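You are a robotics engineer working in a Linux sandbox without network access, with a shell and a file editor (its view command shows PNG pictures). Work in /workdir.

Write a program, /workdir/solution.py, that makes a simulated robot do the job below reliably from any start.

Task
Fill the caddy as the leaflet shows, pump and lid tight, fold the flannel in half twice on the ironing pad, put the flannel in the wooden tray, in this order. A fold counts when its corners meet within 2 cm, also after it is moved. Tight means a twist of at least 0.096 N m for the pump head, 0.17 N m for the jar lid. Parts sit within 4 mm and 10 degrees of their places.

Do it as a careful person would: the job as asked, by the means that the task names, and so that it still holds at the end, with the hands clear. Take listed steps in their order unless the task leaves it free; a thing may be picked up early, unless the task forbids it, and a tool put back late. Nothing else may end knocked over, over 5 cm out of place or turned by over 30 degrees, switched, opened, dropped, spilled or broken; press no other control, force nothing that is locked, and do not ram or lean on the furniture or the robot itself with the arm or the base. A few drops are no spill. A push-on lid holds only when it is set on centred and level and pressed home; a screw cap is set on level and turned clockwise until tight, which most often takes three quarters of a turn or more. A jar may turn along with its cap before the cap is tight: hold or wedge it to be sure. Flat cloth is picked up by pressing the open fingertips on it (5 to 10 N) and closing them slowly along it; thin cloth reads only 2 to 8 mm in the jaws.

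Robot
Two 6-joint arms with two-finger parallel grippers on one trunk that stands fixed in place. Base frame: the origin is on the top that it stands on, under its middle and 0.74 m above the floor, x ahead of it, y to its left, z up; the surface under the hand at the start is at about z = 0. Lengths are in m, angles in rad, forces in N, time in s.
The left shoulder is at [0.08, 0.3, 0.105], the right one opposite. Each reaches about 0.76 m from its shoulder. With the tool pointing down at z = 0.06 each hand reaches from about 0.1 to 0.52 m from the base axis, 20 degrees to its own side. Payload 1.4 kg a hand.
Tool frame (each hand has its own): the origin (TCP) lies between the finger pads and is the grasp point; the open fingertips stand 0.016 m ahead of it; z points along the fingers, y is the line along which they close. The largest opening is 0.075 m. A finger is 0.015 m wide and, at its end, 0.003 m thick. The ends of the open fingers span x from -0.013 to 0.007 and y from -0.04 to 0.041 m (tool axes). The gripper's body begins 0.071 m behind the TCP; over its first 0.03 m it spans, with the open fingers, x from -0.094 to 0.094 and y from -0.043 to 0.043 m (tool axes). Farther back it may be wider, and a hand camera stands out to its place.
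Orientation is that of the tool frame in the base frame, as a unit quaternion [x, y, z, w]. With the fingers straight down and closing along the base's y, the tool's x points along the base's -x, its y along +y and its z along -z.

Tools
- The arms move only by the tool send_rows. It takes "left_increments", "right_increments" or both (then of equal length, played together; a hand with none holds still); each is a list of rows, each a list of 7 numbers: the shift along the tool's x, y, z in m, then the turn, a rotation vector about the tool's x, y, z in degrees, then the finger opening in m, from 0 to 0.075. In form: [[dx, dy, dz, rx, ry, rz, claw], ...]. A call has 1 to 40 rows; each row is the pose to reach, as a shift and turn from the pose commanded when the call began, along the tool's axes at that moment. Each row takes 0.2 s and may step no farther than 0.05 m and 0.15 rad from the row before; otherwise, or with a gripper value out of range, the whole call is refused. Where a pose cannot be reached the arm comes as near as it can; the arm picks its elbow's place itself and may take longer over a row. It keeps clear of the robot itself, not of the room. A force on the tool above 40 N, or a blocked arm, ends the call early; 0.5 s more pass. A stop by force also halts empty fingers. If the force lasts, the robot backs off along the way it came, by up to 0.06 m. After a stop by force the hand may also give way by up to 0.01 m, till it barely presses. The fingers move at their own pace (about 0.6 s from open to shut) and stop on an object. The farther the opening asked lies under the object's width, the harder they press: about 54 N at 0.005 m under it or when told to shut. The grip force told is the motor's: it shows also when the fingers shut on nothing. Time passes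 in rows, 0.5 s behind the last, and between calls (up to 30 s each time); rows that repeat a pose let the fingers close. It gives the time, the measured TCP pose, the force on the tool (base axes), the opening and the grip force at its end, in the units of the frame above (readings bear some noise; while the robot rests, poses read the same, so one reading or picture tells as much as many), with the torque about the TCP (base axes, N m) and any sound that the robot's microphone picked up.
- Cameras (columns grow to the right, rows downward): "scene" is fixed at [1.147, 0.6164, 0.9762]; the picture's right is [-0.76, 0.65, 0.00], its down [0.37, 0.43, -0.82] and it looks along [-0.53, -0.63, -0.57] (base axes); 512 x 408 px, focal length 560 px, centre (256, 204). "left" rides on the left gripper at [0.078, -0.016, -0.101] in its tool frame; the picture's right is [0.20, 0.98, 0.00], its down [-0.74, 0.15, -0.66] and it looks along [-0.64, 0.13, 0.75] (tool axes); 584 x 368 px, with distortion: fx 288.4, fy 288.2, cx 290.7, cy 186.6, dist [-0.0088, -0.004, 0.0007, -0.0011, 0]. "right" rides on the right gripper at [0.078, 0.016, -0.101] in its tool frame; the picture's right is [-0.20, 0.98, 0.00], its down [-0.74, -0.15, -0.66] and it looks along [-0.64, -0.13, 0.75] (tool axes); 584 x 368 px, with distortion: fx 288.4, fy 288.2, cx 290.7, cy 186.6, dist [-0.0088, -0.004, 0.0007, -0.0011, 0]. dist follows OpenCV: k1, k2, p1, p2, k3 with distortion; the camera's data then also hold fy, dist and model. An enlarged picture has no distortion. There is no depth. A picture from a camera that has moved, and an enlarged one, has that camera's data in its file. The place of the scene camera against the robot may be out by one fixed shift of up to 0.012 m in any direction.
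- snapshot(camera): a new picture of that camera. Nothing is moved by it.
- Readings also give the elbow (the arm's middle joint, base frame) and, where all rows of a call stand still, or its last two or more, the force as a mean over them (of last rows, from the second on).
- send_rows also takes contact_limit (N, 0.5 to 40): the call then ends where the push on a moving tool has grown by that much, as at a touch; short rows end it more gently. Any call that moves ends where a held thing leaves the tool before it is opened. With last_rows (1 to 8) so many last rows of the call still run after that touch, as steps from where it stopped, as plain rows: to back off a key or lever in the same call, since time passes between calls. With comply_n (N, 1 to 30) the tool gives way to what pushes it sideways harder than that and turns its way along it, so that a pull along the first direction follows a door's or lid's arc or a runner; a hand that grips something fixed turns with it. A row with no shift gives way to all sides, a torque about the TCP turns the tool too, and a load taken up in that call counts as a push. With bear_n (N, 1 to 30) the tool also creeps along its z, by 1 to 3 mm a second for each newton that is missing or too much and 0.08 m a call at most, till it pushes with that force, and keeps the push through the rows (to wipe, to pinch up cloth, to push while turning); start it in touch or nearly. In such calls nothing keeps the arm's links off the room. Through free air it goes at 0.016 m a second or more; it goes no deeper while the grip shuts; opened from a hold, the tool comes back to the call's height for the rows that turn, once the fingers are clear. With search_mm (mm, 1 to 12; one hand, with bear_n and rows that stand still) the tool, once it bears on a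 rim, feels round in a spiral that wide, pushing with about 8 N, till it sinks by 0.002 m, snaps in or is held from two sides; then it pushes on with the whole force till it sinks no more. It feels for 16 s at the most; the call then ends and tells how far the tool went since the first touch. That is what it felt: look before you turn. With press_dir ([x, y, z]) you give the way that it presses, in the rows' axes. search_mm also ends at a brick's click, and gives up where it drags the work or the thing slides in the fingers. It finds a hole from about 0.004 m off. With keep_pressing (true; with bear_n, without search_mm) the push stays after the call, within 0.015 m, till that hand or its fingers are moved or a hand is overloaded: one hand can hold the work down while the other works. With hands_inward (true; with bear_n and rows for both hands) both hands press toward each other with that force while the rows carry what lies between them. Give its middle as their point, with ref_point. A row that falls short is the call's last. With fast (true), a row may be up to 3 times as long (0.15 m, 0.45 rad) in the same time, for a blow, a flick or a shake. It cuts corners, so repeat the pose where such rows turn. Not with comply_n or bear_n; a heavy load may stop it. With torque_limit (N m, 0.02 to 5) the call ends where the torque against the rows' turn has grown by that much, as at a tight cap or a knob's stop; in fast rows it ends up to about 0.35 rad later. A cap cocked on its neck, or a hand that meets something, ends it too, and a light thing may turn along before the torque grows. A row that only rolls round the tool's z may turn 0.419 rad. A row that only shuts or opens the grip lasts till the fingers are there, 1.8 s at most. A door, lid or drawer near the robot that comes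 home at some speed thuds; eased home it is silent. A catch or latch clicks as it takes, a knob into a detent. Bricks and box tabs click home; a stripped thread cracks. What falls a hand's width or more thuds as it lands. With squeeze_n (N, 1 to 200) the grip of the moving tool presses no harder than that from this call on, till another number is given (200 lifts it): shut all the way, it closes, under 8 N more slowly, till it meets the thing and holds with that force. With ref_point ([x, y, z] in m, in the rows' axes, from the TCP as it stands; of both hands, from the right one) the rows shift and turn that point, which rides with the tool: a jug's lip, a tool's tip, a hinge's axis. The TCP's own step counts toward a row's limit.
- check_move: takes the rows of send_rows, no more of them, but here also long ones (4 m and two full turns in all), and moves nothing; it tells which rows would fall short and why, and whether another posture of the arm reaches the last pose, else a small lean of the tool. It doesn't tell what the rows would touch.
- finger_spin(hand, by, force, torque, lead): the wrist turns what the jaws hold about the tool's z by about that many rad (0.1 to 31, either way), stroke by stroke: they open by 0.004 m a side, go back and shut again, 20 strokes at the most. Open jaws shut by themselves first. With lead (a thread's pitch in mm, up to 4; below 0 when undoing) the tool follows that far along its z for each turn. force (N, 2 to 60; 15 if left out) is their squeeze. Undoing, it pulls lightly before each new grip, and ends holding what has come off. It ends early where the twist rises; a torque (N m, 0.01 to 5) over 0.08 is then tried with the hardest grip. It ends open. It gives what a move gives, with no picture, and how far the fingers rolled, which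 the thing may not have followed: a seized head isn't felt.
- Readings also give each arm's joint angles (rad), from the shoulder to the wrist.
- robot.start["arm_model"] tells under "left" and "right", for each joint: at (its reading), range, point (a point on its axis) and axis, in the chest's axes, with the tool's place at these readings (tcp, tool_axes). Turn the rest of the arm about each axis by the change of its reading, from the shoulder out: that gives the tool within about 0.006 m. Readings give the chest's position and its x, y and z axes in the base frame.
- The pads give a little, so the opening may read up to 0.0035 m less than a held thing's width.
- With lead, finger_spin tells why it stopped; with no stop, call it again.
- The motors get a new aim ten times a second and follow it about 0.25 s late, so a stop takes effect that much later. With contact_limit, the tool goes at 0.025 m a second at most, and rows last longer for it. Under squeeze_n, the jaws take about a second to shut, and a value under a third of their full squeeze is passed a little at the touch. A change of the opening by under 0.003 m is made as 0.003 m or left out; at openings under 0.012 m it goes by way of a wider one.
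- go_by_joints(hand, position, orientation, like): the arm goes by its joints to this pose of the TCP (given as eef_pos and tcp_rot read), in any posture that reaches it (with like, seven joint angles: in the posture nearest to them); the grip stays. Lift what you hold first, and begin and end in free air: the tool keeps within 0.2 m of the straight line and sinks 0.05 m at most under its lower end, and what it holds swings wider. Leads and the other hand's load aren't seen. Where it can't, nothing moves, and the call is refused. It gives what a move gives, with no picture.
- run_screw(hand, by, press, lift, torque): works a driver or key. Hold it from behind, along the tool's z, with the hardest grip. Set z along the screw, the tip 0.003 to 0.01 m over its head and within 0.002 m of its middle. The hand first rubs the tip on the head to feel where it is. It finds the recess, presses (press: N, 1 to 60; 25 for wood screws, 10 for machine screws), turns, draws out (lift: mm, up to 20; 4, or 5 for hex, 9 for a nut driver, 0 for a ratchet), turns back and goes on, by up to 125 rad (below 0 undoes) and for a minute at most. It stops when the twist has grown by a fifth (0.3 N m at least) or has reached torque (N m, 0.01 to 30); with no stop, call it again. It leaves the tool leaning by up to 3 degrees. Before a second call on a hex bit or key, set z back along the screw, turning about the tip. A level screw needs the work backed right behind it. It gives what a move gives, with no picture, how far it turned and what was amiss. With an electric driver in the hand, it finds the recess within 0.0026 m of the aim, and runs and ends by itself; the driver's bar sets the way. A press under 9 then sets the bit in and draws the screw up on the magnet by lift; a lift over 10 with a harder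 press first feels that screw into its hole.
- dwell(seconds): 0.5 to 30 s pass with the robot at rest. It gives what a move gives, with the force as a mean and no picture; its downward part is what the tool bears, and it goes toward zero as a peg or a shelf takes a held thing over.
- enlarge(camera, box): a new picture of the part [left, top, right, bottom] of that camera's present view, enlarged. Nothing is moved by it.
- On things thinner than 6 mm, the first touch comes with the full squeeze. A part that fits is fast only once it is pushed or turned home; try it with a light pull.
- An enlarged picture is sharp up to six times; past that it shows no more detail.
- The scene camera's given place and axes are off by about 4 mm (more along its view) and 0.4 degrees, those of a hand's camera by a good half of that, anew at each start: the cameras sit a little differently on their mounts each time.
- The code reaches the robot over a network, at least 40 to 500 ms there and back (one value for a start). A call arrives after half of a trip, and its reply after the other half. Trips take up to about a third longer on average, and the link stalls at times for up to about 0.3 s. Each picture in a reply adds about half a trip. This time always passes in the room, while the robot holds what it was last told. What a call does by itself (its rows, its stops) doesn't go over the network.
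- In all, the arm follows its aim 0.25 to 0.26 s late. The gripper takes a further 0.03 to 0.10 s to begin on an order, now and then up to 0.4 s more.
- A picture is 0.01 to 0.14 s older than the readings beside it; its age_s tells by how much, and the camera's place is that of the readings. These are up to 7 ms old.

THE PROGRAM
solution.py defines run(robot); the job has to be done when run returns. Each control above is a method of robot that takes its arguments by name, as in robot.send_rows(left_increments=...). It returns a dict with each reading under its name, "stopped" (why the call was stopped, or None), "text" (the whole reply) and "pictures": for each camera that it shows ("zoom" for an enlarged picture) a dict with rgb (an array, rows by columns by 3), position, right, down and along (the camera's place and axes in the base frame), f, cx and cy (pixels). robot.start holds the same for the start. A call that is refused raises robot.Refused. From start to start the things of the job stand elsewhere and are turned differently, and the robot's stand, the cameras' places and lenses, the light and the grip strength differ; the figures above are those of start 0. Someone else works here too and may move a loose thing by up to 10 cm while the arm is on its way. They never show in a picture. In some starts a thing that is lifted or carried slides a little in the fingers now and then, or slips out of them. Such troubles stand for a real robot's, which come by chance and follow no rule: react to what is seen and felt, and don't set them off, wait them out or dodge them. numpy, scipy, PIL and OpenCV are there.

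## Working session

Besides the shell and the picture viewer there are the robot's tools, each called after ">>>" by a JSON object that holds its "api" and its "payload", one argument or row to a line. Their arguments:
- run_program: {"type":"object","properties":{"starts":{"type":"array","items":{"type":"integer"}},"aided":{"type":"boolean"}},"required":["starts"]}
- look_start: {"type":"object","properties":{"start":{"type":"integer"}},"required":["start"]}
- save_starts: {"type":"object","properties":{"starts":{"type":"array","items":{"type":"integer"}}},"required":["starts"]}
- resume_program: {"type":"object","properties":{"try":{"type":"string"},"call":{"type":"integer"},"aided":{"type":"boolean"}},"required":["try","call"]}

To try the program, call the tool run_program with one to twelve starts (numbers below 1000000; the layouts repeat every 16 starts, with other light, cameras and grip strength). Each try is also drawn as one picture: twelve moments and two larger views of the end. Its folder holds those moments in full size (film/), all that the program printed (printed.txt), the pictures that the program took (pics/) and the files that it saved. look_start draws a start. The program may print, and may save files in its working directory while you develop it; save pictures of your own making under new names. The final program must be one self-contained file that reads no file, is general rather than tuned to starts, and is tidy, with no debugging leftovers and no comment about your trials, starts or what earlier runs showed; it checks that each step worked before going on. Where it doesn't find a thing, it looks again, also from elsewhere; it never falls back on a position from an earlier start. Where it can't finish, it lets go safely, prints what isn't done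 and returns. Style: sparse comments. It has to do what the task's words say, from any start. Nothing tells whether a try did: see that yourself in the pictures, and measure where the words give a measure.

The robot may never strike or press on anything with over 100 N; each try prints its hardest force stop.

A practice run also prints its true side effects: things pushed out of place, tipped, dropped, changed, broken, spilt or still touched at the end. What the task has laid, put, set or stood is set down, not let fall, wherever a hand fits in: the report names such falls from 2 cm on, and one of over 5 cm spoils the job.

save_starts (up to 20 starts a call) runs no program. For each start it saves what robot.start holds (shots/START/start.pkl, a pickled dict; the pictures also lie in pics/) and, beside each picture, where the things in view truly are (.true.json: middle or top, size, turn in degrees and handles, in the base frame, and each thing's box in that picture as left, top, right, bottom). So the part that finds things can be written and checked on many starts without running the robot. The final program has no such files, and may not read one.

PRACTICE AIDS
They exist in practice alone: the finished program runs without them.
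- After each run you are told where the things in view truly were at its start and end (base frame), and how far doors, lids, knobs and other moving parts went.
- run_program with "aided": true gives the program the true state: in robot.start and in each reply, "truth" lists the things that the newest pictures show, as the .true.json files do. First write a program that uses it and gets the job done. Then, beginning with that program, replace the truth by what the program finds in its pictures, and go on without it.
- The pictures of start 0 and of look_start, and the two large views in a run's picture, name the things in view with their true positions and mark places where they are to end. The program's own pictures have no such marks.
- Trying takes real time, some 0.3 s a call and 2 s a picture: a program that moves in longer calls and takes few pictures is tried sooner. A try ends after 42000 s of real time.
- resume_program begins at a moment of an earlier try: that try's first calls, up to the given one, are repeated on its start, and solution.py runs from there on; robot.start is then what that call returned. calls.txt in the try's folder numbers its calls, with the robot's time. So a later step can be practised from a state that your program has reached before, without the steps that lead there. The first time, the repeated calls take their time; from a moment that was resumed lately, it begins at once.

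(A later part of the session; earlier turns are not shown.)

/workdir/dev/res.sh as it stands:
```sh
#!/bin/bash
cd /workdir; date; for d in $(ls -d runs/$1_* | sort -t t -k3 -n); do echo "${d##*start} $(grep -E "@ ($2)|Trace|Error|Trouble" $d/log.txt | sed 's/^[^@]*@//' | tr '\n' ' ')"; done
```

>>> {"api": "run_program", "payload": {
  "starts": [0,1,2,3,4,5,6,7,8,9,10,11],
  "aided": true
}}

```text
start 0: the program ran to its end; ended at 131 s after 65 calls; force stops 0; side effects: none; picture: runs/023_start0/film.png
truly, at the start (base frame, m): dispenser bottle middle [0.331, -0.718, 0.049], turned 115.0 degrees; hand cream jar middle [0.336, -0.536, 0.021], turned 95.0 degrees; tealight holder middle [0.423, -0.653, 0.017], turned 89.0 degrees; red tealight middle [0.422, -0.572, 0.008], turned 62.0 degrees; amber glass shade middle [0.423, -0.491, 0.028], turned 89.0 degrees; soap dish middle [0.496, -0.669, 0.008], turned -173.0 degrees; slatted soap rest middle [0.335, -0.472, 0.008], turned 90.0 degrees; honey soap middle [0.495, -0.511, 0.011], turned 171.0 degrees; pump head middle [0.351, -0.62, 0.051], turned 95.0 degrees; jar lid middle [0.415, -0.771, 0.007], turned 91.0 degrees; flannel middle [0.324, -0.249, 0.025], its own corners [[0.48, -0.384, 0.026], [0.459, -0.103, 0.027], [0.176, -0.119, 0.025], [0.197, -0.4, 0.025]], 100% lying open; ironing pad top [0.325, -0.25, 0.022], turned 92.0 degrees; wooden tray top [0.231, 0.061, 0.005], turned 82.0 degrees; bamboo caddy middle [0.23, -0.615, 0.009], turned 90.0 degrees; caddy leaflet middle [0.059, -0.654, 0.133], turned 90.0 degrees; pump block middle [0.344, -0.621, 0.027], turned 95.0 degrees
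truly, at the end (base frame, m): dispenser bottle middle [0.331, -0.718, 0.049], turned 115.0 degrees; hand cream jar middle [0.336, -0.536, 0.021], turned 95.0 degrees; tealight holder middle [0.423, -0.653, 0.017], turned 89.0 degrees; red tealight middle [0.422, -0.572, 0.008], turned 62.0 degrees; amber glass shade middle [0.423, -0.491, 0.028], turned 89.0 degrees; soap dish middle [0.496, -0.669, 0.008], turned -173.0 degrees; slatted soap rest middle [0.335, -0.472, 0.008], turned 90.0 degrees; honey soap middle [0.495, -0.511, 0.011], turned 171.0 degrees; pump head middle [0.351, -0.62, 0.051], turned 95.0 degrees; jar lid middle [0.415, -0.771, 0.007], turned 91.0 degrees; flannel middle [0.238, 0.049, 0.019], its own corners [[0.312, 0.111, 0.008], [0.311, 0.116, 0.012], [0.314, 0.108, 0.028], [0.283, 0.072, 0.007]], 28% lying open; ironing pad top [0.325, -0.25, 0.022], turned 92.0 degrees; wooden tray top [0.231, 0.061, 0.005], turned 82.0 degrees; wooden tray middle [0.231, 0.061, 0.015], turned 82.0 degrees; ironing pad middle [0.325, -0.25, 0.011], turned 92.0 degrees

start 1: the program ran to its end; ended at 121 s after 68 calls; force stops 0; side effects: none; picture: runs/023_start1/film.png
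truly, at the start (base frame, m): dispenser bottle middle [0.283, -0.778, 0.049], turned 113.0 degrees; hand cream jar middle [0.275, -0.604, 0.021], turned 82.0 degrees; tealight holder middle [0.37, -0.695, 0.017], turned 90.0 degrees; red tealight middle [0.434, -0.636, 0.008], turned 73.0 degrees; amber glass shade middle [0.367, -0.556, 0.028], turned 75.0 degrees; soap dish middle [0.455, -0.785, 0.008], turned 179.0 degrees; slatted soap rest middle [0.285, -0.522, 0.008], turned 90.0 degrees; honey soap middle [0.448, -0.557, 0.011], turned -158.0 degrees; pump head middle [0.301, -0.697, 0.051], turned 98.0 degrees; jar lid middle [0.382, -0.774, 0.007], turned 91.0 degrees; flannel middle [0.297, -0.3, 0.025], its own corners [[0.462, -0.425, 0.026], [0.424, -0.146, 0.027], [0.142, -0.18, 0.025], [0.181, -0.459, 0.025]], 100% lying open; ironing pad top [0.299, -0.301, 0.022], turned 95.0 degrees; wooden tray top [0.23, 0.028, 0.005], turned 89.0 degrees; bamboo caddy middle [0.18, -0.665, 0.009], turned 90.0 degrees; caddy leaflet middle [-0.06, -0.607, 0.133], turned 81.0 degrees; pump block middle [0.295, -0.698, 0.027], turned 98.0 degrees
truly, at the end (base frame, m): dispenser bottle middle [0.283, -0.778, 0.049], turned 113.0 degrees; hand cream jar middle [0.275, -0.604, 0.021], turned 82.0 degrees; tealight holder middle [0.37, -0.695, 0.017], turned 90.0 degrees; red tealight middle [0.434, -0.636, 0.008], turned 73.0 degrees; amber glass shade middle [0.367, -0.556, 0.028], turned 75.0 degrees; soap dish middle [0.455, -0.785, 0.008], turned 179.0 degrees; slatted soap rest middle [0.285, -0.522, 0.008], turned 90.0 degrees; honey soap middle [0.448, -0.557, 0.011], turned -158.0 degrees; pump head middle [0.301, -0.697, 0.051], turned 98.0 degrees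; jar lid middle [0.382, -0.774, 0.007], turned 91.0 degrees; flannel middle [0.238, 0.012, 0.022], its own corners [[0.284, 0.098, 0.008], [0.304, 0.075, 0.014], [0.299, 0.077, 0.026], [0.296, -0.004, 0.008]], 27% lying open; ironing pad top [0.299, -0.301, 0.022], turned 96.0 degrees; wooden tray top [0.23, 0.028, 0.005], turned 89.0 degrees; wooden tray middle [0.23, 0.028, 0.015], turned 89.0 degrees; ironing pad middle [0.299, -0.301, 0.011], turned 96.0 degrees

start 2: the program ran to its end; ended at 148 s after 66 calls; force stops 0; side effects: none; picture: runs/023_start2/film.png
truly, at the start (base frame, m): dispenser bottle middle [0.325, -0.729, 0.049], turned 102.0 degrees; hand cream jar middle [0.349, -0.558, 0.021], turned 85.0 degrees; tealight holder middle [0.42, -0.645, 0.017], turned 90.0 degrees; red tealight middle [0.42, -0.585, 0.008], turned 90.0 degrees; amber glass shade middle [0.433, -0.519, 0.028], turned 72.0 degrees; soap dish middle [0.504, -0.678, 0.008], turned 171.0 degrees; slatted soap rest middle [0.344, -0.487, 0.008], turned 85.0 degrees; honey soap middle [0.51, -0.549, 0.011], turned -178.0 degrees; pump head middle [0.345, -0.637, 0.051], turned 105.0 degrees; jar lid middle [0.416, -0.758, 0.007], turned 69.0 degrees; flannel middle [0.319, -0.263, 0.025], its own corners [[0.473, -0.4, 0.026], [0.458, -0.119, 0.027], [0.174, -0.13, 0.025], [0.19, -0.411, 0.025]], 100% lying open; ironing pad top [0.321, -0.264, 0.022], turned 91.0 degrees; wooden tray top [0.23, 0.053, 0.005], turned 79.0 degrees; bamboo caddy middle [0.23, -0.615, 0.009], turned 90.0 degrees; pump block middle [0.339, -0.638, 0.027], turned 105.0 degrees; caddy leaflet middle [-0.012, -0.643, 0.133], turned 91.0 degrees
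truly, at the end (base frame, m): dispenser bottle middle [0.325, -0.729, 0.049], turned 102.0 degrees; hand cream jar middle [0.349, -0.558, 0.021], turned 85.0 degrees; tealight holder middle [0.42, -0.645, 0.017], turned 90.0 degrees; red tealight middle [0.42, -0.585, 0.008], turned 90.0 degrees; amber glass shade middle [0.433, -0.519, 0.028], turned 72.0 degrees; soap dish middle [0.504, -0.678, 0.008], turned 171.0 degrees; slatted soap rest middle [0.344, -0.487, 0.008], turned 85.0 degrees; honey soap middle [0.51, -0.549, 0.011], turned -178.0 degrees; pump head middle [0.345, -0.637, 0.051], turned 105.0 degrees; jar lid middle [0.416, -0.758, 0.007], turned 69.0 degrees; flannel middle [0.221, 0.03, 0.018], its own corners [[0.296, 0.097, 0.008], [0.291, 0.105, 0.008], [0.304, 0.08, 0.023], [0.267, 0.074, 0.008]], 29% lying open; ironing pad top [0.321, -0.264, 0.022], turned 91.0 degrees; wooden tray top [0.23, 0.053, 0.005], turned 79.0 degrees; wooden tray middle [0.23, 0.053, 0.015], turned 79.0 degrees; ironing pad middle [0.321, -0.264, 0.011], turned 91.0 degrees

start 3: the program ran to its end; ended at 126 s after 65 calls; force stops 0; side effects: none; picture: runs/023_start3/film.png
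truly, at the start (base frame, m): dispenser bottle middle [0.351, -0.719, 0.049], turned 86.0 degrees; hand cream jar middle [0.326, -0.539, 0.021], turned 94.0 degrees; tealight holder middle [0.42, -0.645, 0.017], turned 90.0 degrees; red tealight middle [0.42, -0.585, 0.008], turned 90.0 degrees; amber glass shade middle [0.429, -0.517, 0.028], turned 86.0 degrees; soap dish middle [0.497, -0.669, 0.008], turned 178.0 degrees; slatted soap rest middle [0.345, -0.467, 0.008], turned 88.0 degrees; honey soap middle [0.505, -0.552, 0.011], turned 168.0 degrees; pump head middle [0.342, -0.618, 0.051], turned 81.0 degrees; jar lid middle [0.448, -0.753, 0.007], turned 89.0 degrees; flannel middle [0.293, -0.262, 0.025], its own corners [[0.444, -0.402, 0.026], [0.434, -0.121, 0.027], [0.15, -0.127, 0.025], [0.16, -0.408, 0.025]], 100% lying open; ironing pad top [0.294, -0.263, 0.022], turned 90.0 degrees; wooden tray top [0.255, 0.064, 0.005], turned 81.0 degrees; bamboo caddy middle [0.23, -0.615, 0.009], turned 90.0 degrees; pump block middle [0.336, -0.617, 0.027], turned 81.0 degrees; caddy leaflet middle [-0.015, -0.64, 0.133], turned 81.0 degrees
truly, at the end (base frame, m): dispenser bottle middle [0.351, -0.719, 0.049], turned 86.0 degrees; hand cream jar middle [0.326, -0.539, 0.021], turned 94.0 degrees; tealight holder middle [0.42, -0.645, 0.017], turned 90.0 degrees; red tealight middle [0.42, -0.585, 0.008], turned 90.0 degrees; amber glass shade middle [0.429, -0.517, 0.028], turned 86.0 degrees; soap dish middle [0.497, -0.669, 0.008], turned 178.0 degrees; slatted soap rest middle [0.345, -0.467, 0.008], turned 88.0 degrees; honey soap middle [0.505, -0.552, 0.011], turned 168.0 degrees; pump head middle [0.342, -0.618, 0.051], turned 81.0 degrees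; jar lid middle [0.448, -0.753, 0.007], turned 89.0 degrees; flannel middle [0.245, 0.038, 0.018], its own corners [[0.312, 0.109, 0.008], [0.316, 0.104, 0.015], [0.325, 0.092, 0.028], [0.285, 0.064, 0.007]], 30% lying open; ironing pad top [0.294, -0.263, 0.022], turned 90.0 degrees; wooden tray top [0.255, 0.064, 0.005], turned 81.0 degrees; wooden tray middle [0.255, 0.064, 0.015], turned 81.0 degrees; ironing pad middle [0.294, -0.263, 0.011], turned 90.0 degrees

start 4: the program ran to its end; ended at 151 s after 68 calls; force stops 0; side effects: wr face cloth is still touched; picture: runs/023_start4/film.png
truly, at the start (base frame, m): dispenser bottle middle [0.33, -0.739, 0.049], turned 98.0 degrees; hand cream jar middle [0.321, -0.55, 0.021], turned 84.0 degrees; tealight holder middle [0.414, -0.646, 0.017], turned 94.0 degrees; red tealight middle [0.411, -0.562, 0.008], turned 96.0 degrees; amber glass shade middle [0.42, -0.48, 0.028], turned 79.0 degrees; soap dish middle [0.501, -0.695, 0.008], turned 161.0 degrees; slatted soap rest middle [0.335, -0.472, 0.008], turned 90.0 degrees; honey soap middle [0.505, -0.492, 0.011], turned -162.0 degrees; pump head middle [0.339, -0.631, 0.051], turned 87.0 degrees; jar lid middle [0.413, -0.769, 0.007], turned 82.0 degrees; flannel middle [0.31, -0.254, 0.025], its own corners [[0.457, -0.399, 0.026], [0.455, -0.118, 0.027], [0.172, -0.114, 0.025], [0.173, -0.396, 0.025]], 100% lying open; ironing pad top [0.311, -0.255, 0.022], turned 88.0 degrees; wooden tray top [0.363, 0.072, 0.005], turned 78.0 degrees; bamboo caddy middle [0.23, -0.615, 0.009], turned 90.0 degrees; caddy leaflet middle [0.022, -0.671, 0.133], turned 99.0 degrees; pump block middle [0.333, -0.63, 0.027], turned 87.0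 degrees
truly, at the end (base frame, m): dispenser bottle middle [0.33, -0.739, 0.049], turned 98.0 degrees; hand cream jar middle [0.321, -0.55, 0.021], turned 84.0 degrees; tealight holder middle [0.414, -0.646, 0.017], turned 94.0 degrees; red tealight middle [0.411, -0.562, 0.008], turned 96.0 degrees; amber glass shade middle [0.42, -0.48, 0.028], turned 79.0 degrees; soap dish middle [0.501, -0.695, 0.008], turned 161.0 degrees; slatted soap rest middle [0.335, -0.472, 0.008], turned 90.0 degrees; honey soap middle [0.505, -0.492, 0.011], turned -162.0 degrees; pump head middle [0.339, -0.631, 0.051], turned 87.0 degrees; jar lid middle [0.413, -0.769, 0.007], turned 82.0 degrees; flannel middle [0.338, 0.034, 0.029], its own corners [[0.395, 0.109, 0.008], [0.415, 0.103, 0.014], [0.337, 0.098, 0.026], [0.317, 0.018, 0.007]], 24% lying open; ironing pad top [0.311, -0.255, 0.022], turned 88.0 degrees; wooden tray top [0.363, 0.072, 0.005], turned 78.0 degrees; wooden tray middle [0.363, 0.072, 0.015], turned 78.0 degrees; ironing pad middle [0.311, -0.255, 0.011], turned 88.0 degrees

start 5: the program ran to its end; ended at 132 s after 65 calls; force stops 0; side effects: none; picture: runs/023_start5/film.png
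truly, at the start (base frame, m): dispenser bottle middle [0.344, -0.704, 0.049], turned 110.0 degrees; hand cream jar middle [0.33, -0.542, 0.021], turned 86.0 degrees; tealight holder middle [0.422, -0.648, 0.017], turned 89.0 degrees; red tealight middle [0.437, -0.567, 0.008], turned 52.0 degrees; amber glass shade middle [0.429, -0.47, 0.028], turned 73.0 degrees; soap dish middle [0.502, -0.695, 0.008], turned -170.0 degrees; slatted soap rest middle [0.338, -0.457, 0.008], turned 84.0 degrees; honey soap middle [0.513, -0.497, 0.011], turned 167.0 degrees; pump head middle [0.348, -0.619, 0.051], turned 93.0 degrees; jar lid middle [0.423, -0.746, 0.007], turned 97.0 degrees; flannel middle [0.309, -0.246, 0.025], its own corners [[0.465, -0.381, 0.026], [0.446, -0.101, 0.027], [0.162, -0.115, 0.025], [0.181, -0.396, 0.025]], 100% lying open; ironing pad top [0.31, -0.247, 0.022], turned 91.0 degrees; wooden tray top [0.295, 0.084, 0.005], turned 77.0 degrees; bamboo caddy middle [0.23, -0.615, 0.009], turned 90.0 degrees; pump block middle [0.342, -0.619, 0.027], turned 93.0 degrees; caddy leaflet middle [0.002, -0.656, 0.133], turned 100.0 degrees
truly, at the end (base frame, m): dispenser bottle middle [0.344, -0.704, 0.049], turned 110.0 degrees; hand cream jar middle [0.33, -0.542, 0.021], turned 86.0 degrees; tealight holder middle [0.422, -0.648, 0.017], turned 89.0 degrees; red tealight middle [0.437, -0.567, 0.008], turned 52.0 degrees; amber glass shade middle [0.429, -0.47, 0.028], turned 73.0 degrees; soap dish middle [0.502, -0.695, 0.008], turned -170.0 degrees; slatted soap rest middle [0.338, -0.457, 0.008], turned 84.0 degrees; honey soap middle [0.513, -0.497, 0.011], turned 167.0 degrees; pump head middle [0.348, -0.619, 0.051], turned 93.0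 degrees; jar lid middle [0.423, -0.746, 0.007], turned 97.0 degrees; flannel middle [0.28, 0.06, 0.019], its own corners [[0.354, 0.128, 0.008], [0.345, 0.133, 0.013], [0.357, 0.111, 0.023], [0.356, 0.086, 0.008]], 29% lying open; ironing pad top [0.31, -0.247, 0.022], turned 91.0 degrees; wooden tray top [0.295, 0.084, 0.005], turned 77.0 degrees; wooden tray middle [0.295, 0.084, 0.015], turned 77.0 degrees; ironing pad middle [0.31, -0.247, 0.011], turned 91.0 degrees

start 6: the program ran to its end; ended at 119 s after 67 calls; force stops 0; side effects: none; picture: runs/023_start6/film.png
truly, at the start (base frame, m): dispenser bottle middle [0.325, -0.703, 0.049], turned 98.0 degrees; hand cream jar middle [0.335, -0.545, 0.021], turned 90.0 degrees; tealight holder middle [0.416, -0.648, 0.017], turned 94.0 degrees; red tealight middle [0.46, -0.57, 0.008], turned 87.0 degrees; amber glass shade middle [0.431, -0.503, 0.028], turned 94.0 degrees; soap dish middle [0.505, -0.705, 0.008], turned -176.0 degrees; slatted soap rest middle [0.351, -0.48, 0.008], turned 89.0 degrees; honey soap middle [0.505, -0.487, 0.011], turned -163.0 degrees; pump head middle [0.327, -0.621, 0.051], turned 89.0 degrees; jar lid middle [0.415, -0.758, 0.007], turned 102.0 degrees; flannel middle [0.305, -0.259, 0.025], its own corners [[0.457, -0.4, 0.026], [0.447, -0.119, 0.027], [0.163, -0.124, 0.025], [0.173, -0.405, 0.025]], 100% lying open; ironing pad top [0.307, -0.261, 0.022], turned 90.0 degrees; wooden tray top [0.304, 0.09, 0.005], turned 118.0 degrees; bamboo caddy middle [0.23, -0.615, 0.009], turned 90.0 degrees; pump block middle [0.321, -0.621, 0.027], turned 89.0 degrees; caddy leaflet middle [0.065, -0.688, 0.133], turned 89.0 degrees
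truly, at the end (base frame, m): dispenser bottle middle [0.325, -0.703, 0.049], turned 98.0 degrees; hand cream jar middle [0.335, -0.545, 0.021], turned 90.0 degrees; tealight holder middle [0.416, -0.648, 0.017], turned 94.0 degrees; red tealight middle [0.46, -0.57, 0.008], turned 87.0 degrees; amber glass shade middle [0.431, -0.503, 0.028], turned 94.0 degrees; soap dish middle [0.505, -0.705, 0.008], turned -176.0 degrees; slatted soap rest middle [0.351, -0.48, 0.008], turned 89.0 degrees; honey soap middle [0.505, -0.487, 0.011], turned -163.0 degrees; pump head middle [0.327, -0.621, 0.051], turned 89.0 degrees; jar lid middle [0.415, -0.758, 0.007], turned 102.0 degrees; flannel middle [0.316, 0.077, 0.019], its own corners [[0.355, 0.169, 0.008], [0.339, 0.17, 0.014], [0.338, 0.171, 0.025], [0.36, 0.103, 0.008]], 29% lying open; ironing pad top [0.307, -0.261, 0.022], turned 90.0 degrees; wooden tray top [0.304, 0.09, 0.005], turned 118.0 degrees; wooden tray middle [0.304, 0.09, 0.015], turned 118.0 degrees; ironing pad middle [0.307, -0.261, 0.011], turned 90.0 degrees

start 7: the program ran to its end; ended at 122 s after 66 calls; force stops 0; side effects: none; picture: runs/023_start7/film.png
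truly, at the start (base frame, m): dispenser bottle middle [0.333, -0.716, 0.049], turned 86.0 degrees; hand cream jar middle [0.352, -0.552, 0.021], turned 91.0 degrees; tealight holder middle [0.409, -0.647, 0.017], turned 85.0 degrees; red tealight middle [0.414, -0.581, 0.008], turned 95.0 degrees; amber glass shade middle [0.431, -0.51, 0.028], turned 100.0 degrees; soap dish middle [0.496, -0.726, 0.008], turned 179.0 degrees; slatted soap rest middle [0.351, -0.488, 0.008], turned 92.0 degrees; honey soap middle [0.514, -0.53, 0.011], turned 173.0 degrees; pump head middle [0.327, -0.627, 0.051], turned 90.0 degrees; jar lid middle [0.41, -0.717, 0.007], turned 90.0 degrees; flannel middle [0.294, -0.261, 0.025], its own corners [[0.449, -0.398, 0.026], [0.432, -0.117, 0.027], [0.149, -0.129, 0.025], [0.165, -0.41, 0.025]], 100% lying open; ironing pad top [0.295, -0.262, 0.022], turned 91.0 degrees; wooden tray top [0.348, 0.072, 0.005], turned 123.0 degrees; bamboo caddy middle [0.23, -0.615, 0.009], turned 90.0 degrees; pump block middle [0.321, -0.627, 0.027], turned 90.0 degrees; caddy leaflet middle [0.011, -0.652, 0.133], turned 90.0 degrees
truly, at the end (base frame, m): dispenser bottle middle [0.333, -0.716, 0.049], turned 86.0 degrees; hand cream jar middle [0.352, -0.552, 0.021], turned 91.0 degrees; tealight holder middle [0.409, -0.647, 0.017], turned 85.0 degrees; red tealight middle [0.414, -0.581, 0.008], turned 95.0 degrees; amber glass shade middle [0.431, -0.51, 0.028], turned 100.0 degrees; soap dish middle [0.496, -0.726, 0.008], turned 179.0 degrees; slatted soap rest middle [0.351, -0.488, 0.008], turned 92.0 degrees; honey soap middle [0.514, -0.53, 0.011], turned 173.0 degrees; pump head middle [0.327, -0.627, 0.051], turned 90.0 degrees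; jar lid middle [0.41, -0.717, 0.007], turned 90.0 degrees; flannel middle [0.339, 0.083, 0.023], its own corners [[0.428, 0.093, 0.015], [0.402, 0.09, 0.008], [0.366, 0.145, 0.034], [0.327, 0.06, 0.007]], 26% lying open; ironing pad top [0.295, -0.262, 0.022], turned 91.0 degrees; wooden tray top [0.348, 0.072, 0.005], turned 123.0 degrees; wooden tray middle [0.348, 0.072, 0.015], turned 123.0 degrees; ironing pad middle [0.295, -0.262, 0.011], turned 91.0 degrees

start 8: the program ran to its end; ended at 119 s after 67 calls; force stops 0; side effects: none; picture: runs/023_start8/film.png
truly, at the start (base frame, m): dispenser bottle middle [0.334, -0.735, 0.049], turned 72.0 degrees; hand cream jar middle [0.324, -0.549, 0.021], turned 89.0 degrees; tealight holder middle [0.42, -0.645, 0.017], turned 90.0 degrees; red tealight middle [0.389, -0.557, 0.008], turned 92.0 degrees; amber glass shade middle [0.503, -0.478, 0.028], turned 102.0 degrees; soap dish middle [0.5, -0.672, 0.008], turned -174.0 degrees; slatted soap rest middle [0.368, -0.467, 0.008], turned 83.0 degrees; honey soap middle [0.499, -0.572, 0.011], turned 177.0 degrees; pump head middle [0.338, -0.639, 0.051], turned 97.0 degrees; jar lid middle [0.447, -0.761, 0.007], turned 76.0 degrees; flannel middle [0.331, -0.259, 0.025], its own corners [[0.482, -0.399, 0.026], [0.472, -0.118, 0.027], [0.188, -0.123, 0.025], [0.198, -0.405, 0.025]], 100% lying open; ironing pad top [0.332, -0.26, 0.022], turned 90.0 degrees; wooden tray top [0.367, 0.056, 0.005], turned 73.0 degrees; bamboo caddy middle [0.23, -0.615, 0.009], turned 90.0 degrees; caddy leaflet middle [0.011, -0.67, 0.133], turned 95.0 degrees; pump block middle [0.332, -0.639, 0.027], turned 97.0 degrees
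truly, at the end (base frame, m): dispenser bottle middle [0.334, -0.735, 0.049], turned 72.0 degrees; hand cream jar middle [0.324, -0.549, 0.021], turned 89.0 degrees; tealight holder middle [0.42, -0.645, 0.017], turned 90.0 degrees; red tealight middle [0.389, -0.557, 0.008], turned 92.0 degrees; amber glass shade middle [0.503, -0.478, 0.028], turned 102.0 degrees; soap dish middle [0.5, -0.672, 0.008], turned -174.0 degrees; slatted soap rest middle [0.368, -0.467, 0.008], turned 83.0 degrees; honey soap middle [0.499, -0.572, 0.011], turned 177.0 degrees; pump head middle [0.338, -0.639, 0.051], turned 97.0 degrees; jar lid middle [0.447, -0.761, 0.007], turned 76.0 degrees; flannel middle [0.376, 0.059, 0.021], its own corners [[0.458, 0.115, 0.008], [0.458, 0.123, 0.01], [0.466, 0.08, 0.023], [0.421, 0.057, 0.007]], 29% lying open; ironing pad top [0.332, -0.26, 0.022], turned 90.0 degrees; wooden tray top [0.367, 0.056, 0.005], turned 73.0 degrees; wooden tray middle [0.367, 0.056, 0.015], turned 73.0 degrees; ironing pad middle [0.332, -0.26, 0.011], turned 90.0 degrees

start 9: the program ran to its end; ended at 113 s after 66 calls; force stops 0; side effects: none; picture: runs/023_start9/film.png
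truly, at the start (base frame, m): dispenser bottle middle [0.281, -0.802, 0.049], turned 83.0 degrees; hand cream jar middle [0.271, -0.609, 0.021], turned 88.0 degrees; tealight holder middle [0.365, -0.698, 0.017], turned 89.0 degrees; red tealight middle [0.369, -0.622, 0.008], turned 78.0 degrees; amber glass shade middle [0.383, -0.537, 0.028], turned 81.0 degrees; soap dish middle [0.45, -0.766, 0.008], turned 173.0 degrees; slatted soap rest middle [0.281, -0.537, 0.008], turned 84.0 degrees; honey soap middle [0.441, -0.649, 0.011], turned 157.0 degrees; pump head middle [0.292, -0.682, 0.051], turned 92.0 degrees; jar lid middle [0.369, -0.805, 0.007], turned 70.0 degrees; flannel middle [0.312, -0.304, 0.025], its own corners [[0.474, -0.432, 0.026], [0.442, -0.153, 0.027], [0.159, -0.181, 0.025], [0.191, -0.46, 0.025]], 100% lying open; ironing pad top [0.313, -0.305, 0.022], turned 94.0 degrees; wooden tray top [0.19, 0.039, 0.005], turned 94.0 degrees; bamboo caddy middle [0.18, -0.665, 0.009], turned 90.0 degrees; caddy leaflet middle [-0.083, -0.624, 0.133], turned 91.0 degrees; pump block middle [0.285, -0.682, 0.027], turned 92.0 degrees
truly, at the end (base frame, m): dispenser bottle middle [0.281, -0.802, 0.049], turned 83.0 degrees; hand cream jar middle [0.271, -0.609, 0.021], turned 88.0 degrees; tealight holder middle [0.365, -0.698, 0.017], turned 89.0 degrees; red tealight middle [0.369, -0.622, 0.008], turned 78.0 degrees; amber glass shade middle [0.383, -0.537, 0.028], turned 81.0 degrees; soap dish middle [0.45, -0.766, 0.008], turned 173.0 degrees; slatted soap rest middle [0.281, -0.537, 0.008], turned 84.0 degrees; honey soap middle [0.441, -0.649, 0.011], turned 157.0 degrees; pump head middle [0.292, -0.682, 0.051], turned 92.0 degrees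; jar lid middle [0.369, -0.805, 0.007], turned 70.0 degrees; flannel middle [0.195, 0.032, 0.021], its own corners [[0.256, 0.105, 0.008], [0.251, 0.11, 0.012], [0.261, 0.103, 0.022], [0.23, 0.03, 0.008]], 29% lying open; ironing pad top [0.313, -0.305, 0.022], turned 94.0 degrees; wooden tray top [0.19, 0.039, 0.005], turned 94.0 degrees; wooden tray middle [0.19, 0.039, 0.015], turned 94.0 degrees; ironing pad middle [0.313, -0.305, 0.011], turned 94.0 degrees

start 10: the program ran to its end; ended at 119 s after 67 calls; force stops 0; side effects: none; picture: runs/023_start10/film.png
truly, at the start (base frame, m): dispenser bottle middle [0.279, -0.804, 0.049], turned 103.0 degrees; hand cream jar middle [0.3, -0.628, 0.021], turned 100.0 degrees; tealight holder middle [0.37, -0.695, 0.017], turned 90.0 degrees; red tealight middle [0.432, -0.601, 0.008], turned 97.0 degrees; amber glass shade middle [0.373, -0.519, 0.028], turned 116.0 degrees; soap dish middle [0.449, -0.786, 0.008], turned -176.0 degrees; slatted soap rest middle [0.285, -0.504, 0.008], turned 93.0 degrees; honey soap middle [0.456, -0.527, 0.011], turned -179.0 degrees; pump head middle [0.29, -0.717, 0.051], turned 106.0 degrees; jar lid middle [0.376, -0.803, 0.007], turned 87.0 degrees; flannel middle [0.322, -0.287, 0.025], its own corners [[0.473, -0.428, 0.026], [0.463, -0.147, 0.027], [0.179, -0.151, 0.025], [0.189, -0.433, 0.025]], 100% lying open; ironing pad top [0.323, -0.288, 0.022], turned 90.0 degrees; wooden tray top [0.339, 0.036, 0.005], turned 94.0 degrees; bamboo caddy middle [0.18, -0.665, 0.009], turned 90.0 degrees; caddy leaflet middle [-0.031, -0.724, 0.133], turned 90.0 degrees; pump block middle [0.284, -0.718, 0.027], turned 106.0 degrees
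truly, at the end (base frame, m): dispenser bottle middle [0.279, -0.804, 0.049], turned 103.0 degrees; hand cream jar middle [0.3, -0.628, 0.021], turned 100.0 degrees; tealight holder middle [0.37, -0.695, 0.017], turned 90.0 degrees; red tealight middle [0.432, -0.601, 0.008], turned 97.0 degrees; amber glass shade middle [0.373, -0.519, 0.028], turned 116.0 degrees; soap dish middle [0.449, -0.786, 0.008], turned -176.0 degrees; slatted soap rest middle [0.285, -0.504, 0.008], turned 93.0 degrees; honey soap middle [0.456, -0.527, 0.011], turned -179.0 degrees; pump head middle [0.29, -0.717, 0.051], turned 106.0 degrees; jar lid middle [0.376, -0.803, 0.007], turned 87.0 degrees; flannel middle [0.349, 0.033, 0.018], its own corners [[0.418, 0.084, 0.013], [0.408, 0.125, 0.011], [0.409, 0.106, 0.026], [0.41, 0.077, 0.008]], 30% lying open; ironing pad top [0.323, -0.288, 0.022], turned 90.0 degrees; wooden tray top [0.339, 0.036, 0.005], turned 94.0 degrees; wooden tray middle [0.339, 0.036, 0.015], turned 94.0 degrees; ironing pad middle [0.323, -0.288, 0.011], turned 90.0 degrees

start 11: the program ran to its end; ended at 121 s after 67 calls; force stops 0; side effects: none; picture: runs/023_start11/film.png
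truly, at the start (base frame, m): dispenser bottle middle [0.325, -0.72, 0.049], turned 103.0 degrees; hand cream jar middle [0.332, -0.559, 0.021], turned 92.0 degrees; tealight holder middle [0.42, -0.645, 0.017], turned 90.0 degrees; red tealight middle [0.42, -0.585, 0.008], turned 90.0 degrees; amber glass shade middle [0.428, -0.519, 0.028], turned 86.0 degrees; soap dish middle [0.499, -0.674, 0.008], turned 168.0 degrees; slatted soap rest middle [0.342, -0.484, 0.008], turned 73.0 degrees; honey soap middle [0.509, -0.532, 0.011], turned 176.0 degrees; pump head middle [0.33, -0.64, 0.051], turned 94.0 degrees; jar lid middle [0.413, -0.727, 0.007], turned 91.0 degrees; flannel middle [0.331, -0.239, 0.025], its own corners [[0.479, -0.384, 0.026], [0.476, -0.102, 0.027], [0.192, -0.101, 0.025], [0.195, -0.382, 0.025]], 100% lying open; ironing pad top [0.332, -0.241, 0.022], turned 88.0 degrees; wooden tray top [0.266, 0.085, 0.005], turned 79.0 degrees; bamboo caddy middle [0.23, -0.615, 0.009], turned 90.0 degrees; caddy leaflet middle [0.048, -0.641, 0.133], turned 92.0 degrees; pump block middle [0.324, -0.641, 0.027], turned 94.0 degrees
truly, at the end (base frame, m): dispenser bottle middle [0.325, -0.72, 0.049], turned 103.0 degrees; hand cream jar middle [0.332, -0.559, 0.021], turned 92.0 degrees; tealight holder middle [0.42, -0.645, 0.017], turned 90.0 degrees; red tealight middle [0.42, -0.585, 0.008], turned 90.0 degrees; amber glass shade middle [0.428, -0.519, 0.028], turned 86.0 degrees; soap dish middle [0.499, -0.674, 0.008], turned 168.0 degrees; slatted soap rest middle [0.342, -0.484, 0.008], turned 73.0 degrees; honey soap middle [0.509, -0.532, 0.011], turned 176.0 degrees; pump head middle [0.33, -0.64, 0.051], turned 94.0 degrees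; jar lid middle [0.413, -0.727, 0.007], turned 91.0 degrees; flannel middle [0.262, 0.079, 0.018], its own corners [[0.341, 0.145, 0.008], [0.338, 0.15, 0.011], [0.347, 0.12, 0.026], [0.315, 0.116, 0.008]], 30% lying open; ironing pad top [0.332, -0.241, 0.022], turned 88.0 degrees; wooden tray top [0.266, 0.085, 0.005], turned 79.0 degrees; wooden tray middle [0.266, 0.085, 0.015], turned 79.0 degrees; ironing pad middle [0.332, -0.241, 0.011], turned 88.0 degrees
```

```bash
cd /workdir; dev/res.sh 023 'FOLD|STOP|held|ends|hung|laid|TRAY|fold at'; cat dev/g2.py
```

```text
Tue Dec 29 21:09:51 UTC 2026
0  held [28,43] 31 [4,4]  FOLD1 [[2,6,8],[1,0,10]]  ends [-135,129,120,-119]  hung [[-11,-21,78],[0,-12,56],[1,7,59],[10,25,83]]  laid [[-8,-26,25],[1,8,25],[1,14,29],[6,4,43]] z axis [0.   0.01]  FOLD2 [[-8,-26,25],[1,8,25],[1,14,28],[6,4,43]] 40  fold at 128  hung [[-16,-28,56],[-4,-6,44],[6,11,53],[13,23,75]]  laid [[-18,-32,7],[6,10,8],[4,14,13],[8,8,29]] z axis [0.01 0.05]  TRAY [[-17,-33,7],[6,10,8],[4,15,12],[8,8,28]] 52 
1  held [31,39] 36 [4,4]  FOLD1 [[4,15,7],[-4,9,7]]  ends [-132,128,125,-113]  hung [[7,-39,115],[9,-7,69],[-1,13,66],[-15,34,72]]  laid [[-6,-83,24],[13,21,25],[1,29,32],[-8,33,40]] z axis [0.01 0.  ]  FOLD2 [[-8,-80,25],[14,20,25],[2,29,32],[-8,32,38]] 112  fold at 109  hung [[0,-28,80],[-6,-4,56],[6,13,91],[1,19,98]]  laid [[1,-60,8],[-11,35,24],[7,13,35],[2,11,46]] z axis [0.01 0.03]  TRAY [[2,-65,8],[-13,36,8],[8,14,14],[3,16,26]] 103 
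2  held [29,38] 30 [4,4]  FOLD1 [[7,5,7],[-1,0,11]]  ends [-140,136,128,-126]  hung [[-16,-21,73],[-4,-13,51],[6,12,55],[13,22,81]]  laid [[-5,-23,25],[2,-2,25],[-2,19,36],[5,6,55]] z axis [0.   0.01]  FOLD2 [[-5,-23,25],[1,-3,25],[-2,19,35],[6,7,54]] 42  fold at 130  hung [[-18,-14,56],[3,-8,44],[-1,5,44],[16,17,76]]  laid [[-19,-19,8],[5,8,8],[-1,16,8],[16,-5,24]] z axis [0.   0.04]  TRAY [[-19,-19,8],[5,9,8],[-1,16,8],[16,-6,23]] 39 
3  held [29,37] 34 [4,4]  FOLD1 [[7,0,9],[15,-3,6]]  ends [-132,132,123,-124]  hung [[-12,-24,80],[-5,-14,57],[3,14,61],[14,24,79]]  laid [[-6,-23,25],[-1,-3,25],[-1,16,39],[8,9,56]] z axis [0.01 0.64]  FOLD2 [[-6,-23,25],[-1,-2,25],[-2,16,39],[8,9,56]] 39  fold at 125  hung [[-28,-26,66],[-3,-10,56],[10,14,68],[21,22,90]]  laid [[-20,-32,7],[0,17,8],[5,12,15],[15,3,29]] z axis [0.01 0.65]  TRAY [[-20,-32,7],[0,17,8],[5,13,15],[15,2,28]] 52 
4  held [29,45] 38 [4,5]  FOLD1 [[-57,7,8],[-77,-11,12]]  ends [-138,136,104,-103]  hung [[-45,-35,97],[28,-15,55],[54,0,69],[-37,51,95]]  laid [[-19,-84,23],[26,18,25],[37,49,32],[-44,16,52]] z axis [0.   0.66]  FOLD2 [[-21,-86,24],[24,17,25],[37,49,33],[-40,20,53]] 147  fold at 110  hung [[-27,-31,104],[22,-8,33],[42,5,40],[-38,35,84]]  laid [[-29,-66,7],[21,32,8],[43,33,11],[-34,1,26]] z axis [0.01 0.67]  TRAY [[-35,-73,7],[23,32,8],[44,31,14],[-32,10,26]] 130 
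5  held [27,37] 33 [4,4]  FOLD1 [[16,11,3],[1,8,5]]  ends [-140,133,134,-124]  hung [[-9,-44,80],[-7,-10,40],[3,25,45],[14,30,64]]  laid [[2,-66,25],[3,16,25],[-9,30,25],[4,21,38]] z axis [-0.    0.65]  FOLD2 [[2,-66,25],[3,16,25],[-9,30,25],[4,21,38]] 97  fold at 128  hung [[1,-30,93],[0,-7,50],[-7,9,54],[5,28,89]]  laid [[8,-28,8],[-2,14,8],[-12,17,13],[5,-3,23]] z axis [0.   0.64]  TRAY [[9,-27,8],[-2,13,8],[-12,16,13],[5,-3,23]] 48 
6  held [29,43] 31 [4,5]  FOLD1 [[6,10,8],[-12,5,8]]  ends [-138,131,128,-121]  hung [[-9,-35,83],[1,-17,55],[6,18,58],[1,33,70]]  laid [[-9,-57,25],[5,-4,25],[4,28,36],[0,33,47]] z axis [0.01 0.01]  FOLD2 [[-9,-56,25],[6,-5,25],[3,28,35],[0,33,46]] 90  fold at 113  hung [[-32,-45,75],[15,-3,63],[8,16,61],[8,32,77]]  laid [[-13,-49,7],[13,10,8],[0,19,15],[-1,20,26]] z axis [0.02 0.03]  TRAY [[-13,-50,8],[14,11,8],[0,19,14],[0,20,25]] 71 
7  held [29,43] 34 [4,5]  FOLD1 [[-47,11,22],[-88,-3,14]]  ends [-133,140,102,-111]  hung [[-17,-55,107],[43,-3,63],[24,28,37],[-51,30,91]]  laid [[3,-84,24],[29,14,29],[26,52,28],[-58,18,38]] z axis [0.02 0.03]  FOLD2 [[3,-85,24],[30,15,27],[26,52,27],[-59,18,38]] 140  fold at 112  hung [[5,-45,70],[31,15,25],[18,-2,8],[-54,32,77]]  laid [[1,-67,6],[29,39,15],[17,13,8],[-47,15,34]] z axis [-0.02  0.06]  TRAY [[2,-65,7],[29,38,15],[17,14,8],[-48,14,34]] 106 
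8  held [28,44] 32 [4,4]  FOLD1 [[5,0,9],[1,-8,12]]  ends [-137,139,126,-128]  hung [[-14,-19,73],[0,-16,52],[4,10,54],[10,26,83]]  laid [[-5,-23,25],[1,-5,25],[0,20,33],[5,7,54]] z axis [-0.  0.]  FOLD2 [[-5,-23,25],[0,-5,25],[-1,20,32],[6,8,53]] 43  fold at 129  hung [[-13,-22,48],[-1,0,23],[-1,8,26],[16,14,69]]  laid [[-18,-44,7],[1,23,8],[-2,30,10],[19,-9,22]] z axis [0.01 0.04]  TRAY [[-18,-44,7],[1,22,8],[-1,30,10],[18,-9,23]] 76 
9  held [29,35] 36 [4,4]  FOLD1 [[16,12,7],[-3,2,6]]  ends [-132,128,127,-119]  hung [[-31,-40,85],[2,-4,60],[13,14,69],[17,30,83]]  laid [[-10,-60,25],[3,14,25],[4,21,32],[3,25,42]] z axis [0.15 0.58]  FOLD2 [[-10,-60,25],[3,14,25],[4,21,32],[3,25,42]] 86  fold at 121  hung [[-26,-38,65],[7,-2,38],[6,12,43],[13,28,64]]  laid [[-24,-54,7],[8,17,8],[4,22,13],[13,15,24]] z axis [0.01 0.65]  TRAY [[-23,-56,8],[8,18,8],[3,23,12],[13,15,22]] 83 
10  held [30,42] 30 [4,4]  FOLD1 [[5,-6,6],[-14,-10,4]]  ends [-121,138,123,-121]  hung [[1,-26,80],[6,-17,77],[-2,12,42],[-5,31,73]]  laid [[1,-28,25],[9,-14,27],[1,29,28],[-10,13,38]] z axis [0.04 0.63]  FOLD2 [[1,-28,25],[9,-15,27],[1,30,27],[-10,13,36]] 58  fold at 129  hung [[-18,-20,48],[0,-13,50],[8,12,22],[10,20,58]]  laid [[-3,-21,8],[6,-14,13],[0,27,11],[-3,7,28]] z axis [-0.    0.65]  TRAY [[-3,-21,8],[6,-15,13],[-1,27,11],[-2,8,26]] 48 
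11  held [29,37] 29 [4,4]  FOLD1 [[6,4,6],[-15,-3,5]]  ends [-140,136,127,-127]  hung [[-10,-21,71],[-4,-17,48],[6,7,51],[8,31,79]]  laid [[-7,-18,25],[2,-3,25],[2,20,38],[3,2,65]] z axis [0.   0.65]  FOLD2 [[-7,-18,25],[2,-3,25],[2,20,37],[3,2,65]] 38  fold at 129  hung [[-22,-10,48],[6,-6,32],[1,2,35],[15,13,72]]  laid [[-18,-21,8],[3,14,8],[0,17,11],[14,-11,26]] z axis [0.   0.65]  TRAY [[-17,-20,8],[3,13,8],[0,17,11],[14,-10,26]] 41 
import cv2,numpy as np,sys
run,sc,starts,idx=sys.argv[1],float(sys.argv[2]),eval(sys.argv[3]+','),eval(sys.argv[4]+',')
rows=[]
for s in starts:
    im=np.pad(cv2.imread('/workdir/runs/%s_start%d/shots.jpg'%(run,s)),((0,2000),(0,0),(0,0)));c=lambda k:im[k//4*286:k//4*286+286,k%4*358:k%4*358+358]
    rows.append(np.hstack([c(k) for k in idx]))
cv2.imwrite('/workdir/dev/v.png',cv2.resize(np.vstack(rows),None,fx=sc,fy=sc,interpolation=cv2.INTER_AREA))
```

```bash
cd /workdir; python dev/g2.py 023 .62 0,2,4,5,8 2,3,4,5,6,8,10
```

```text
(no output)
```

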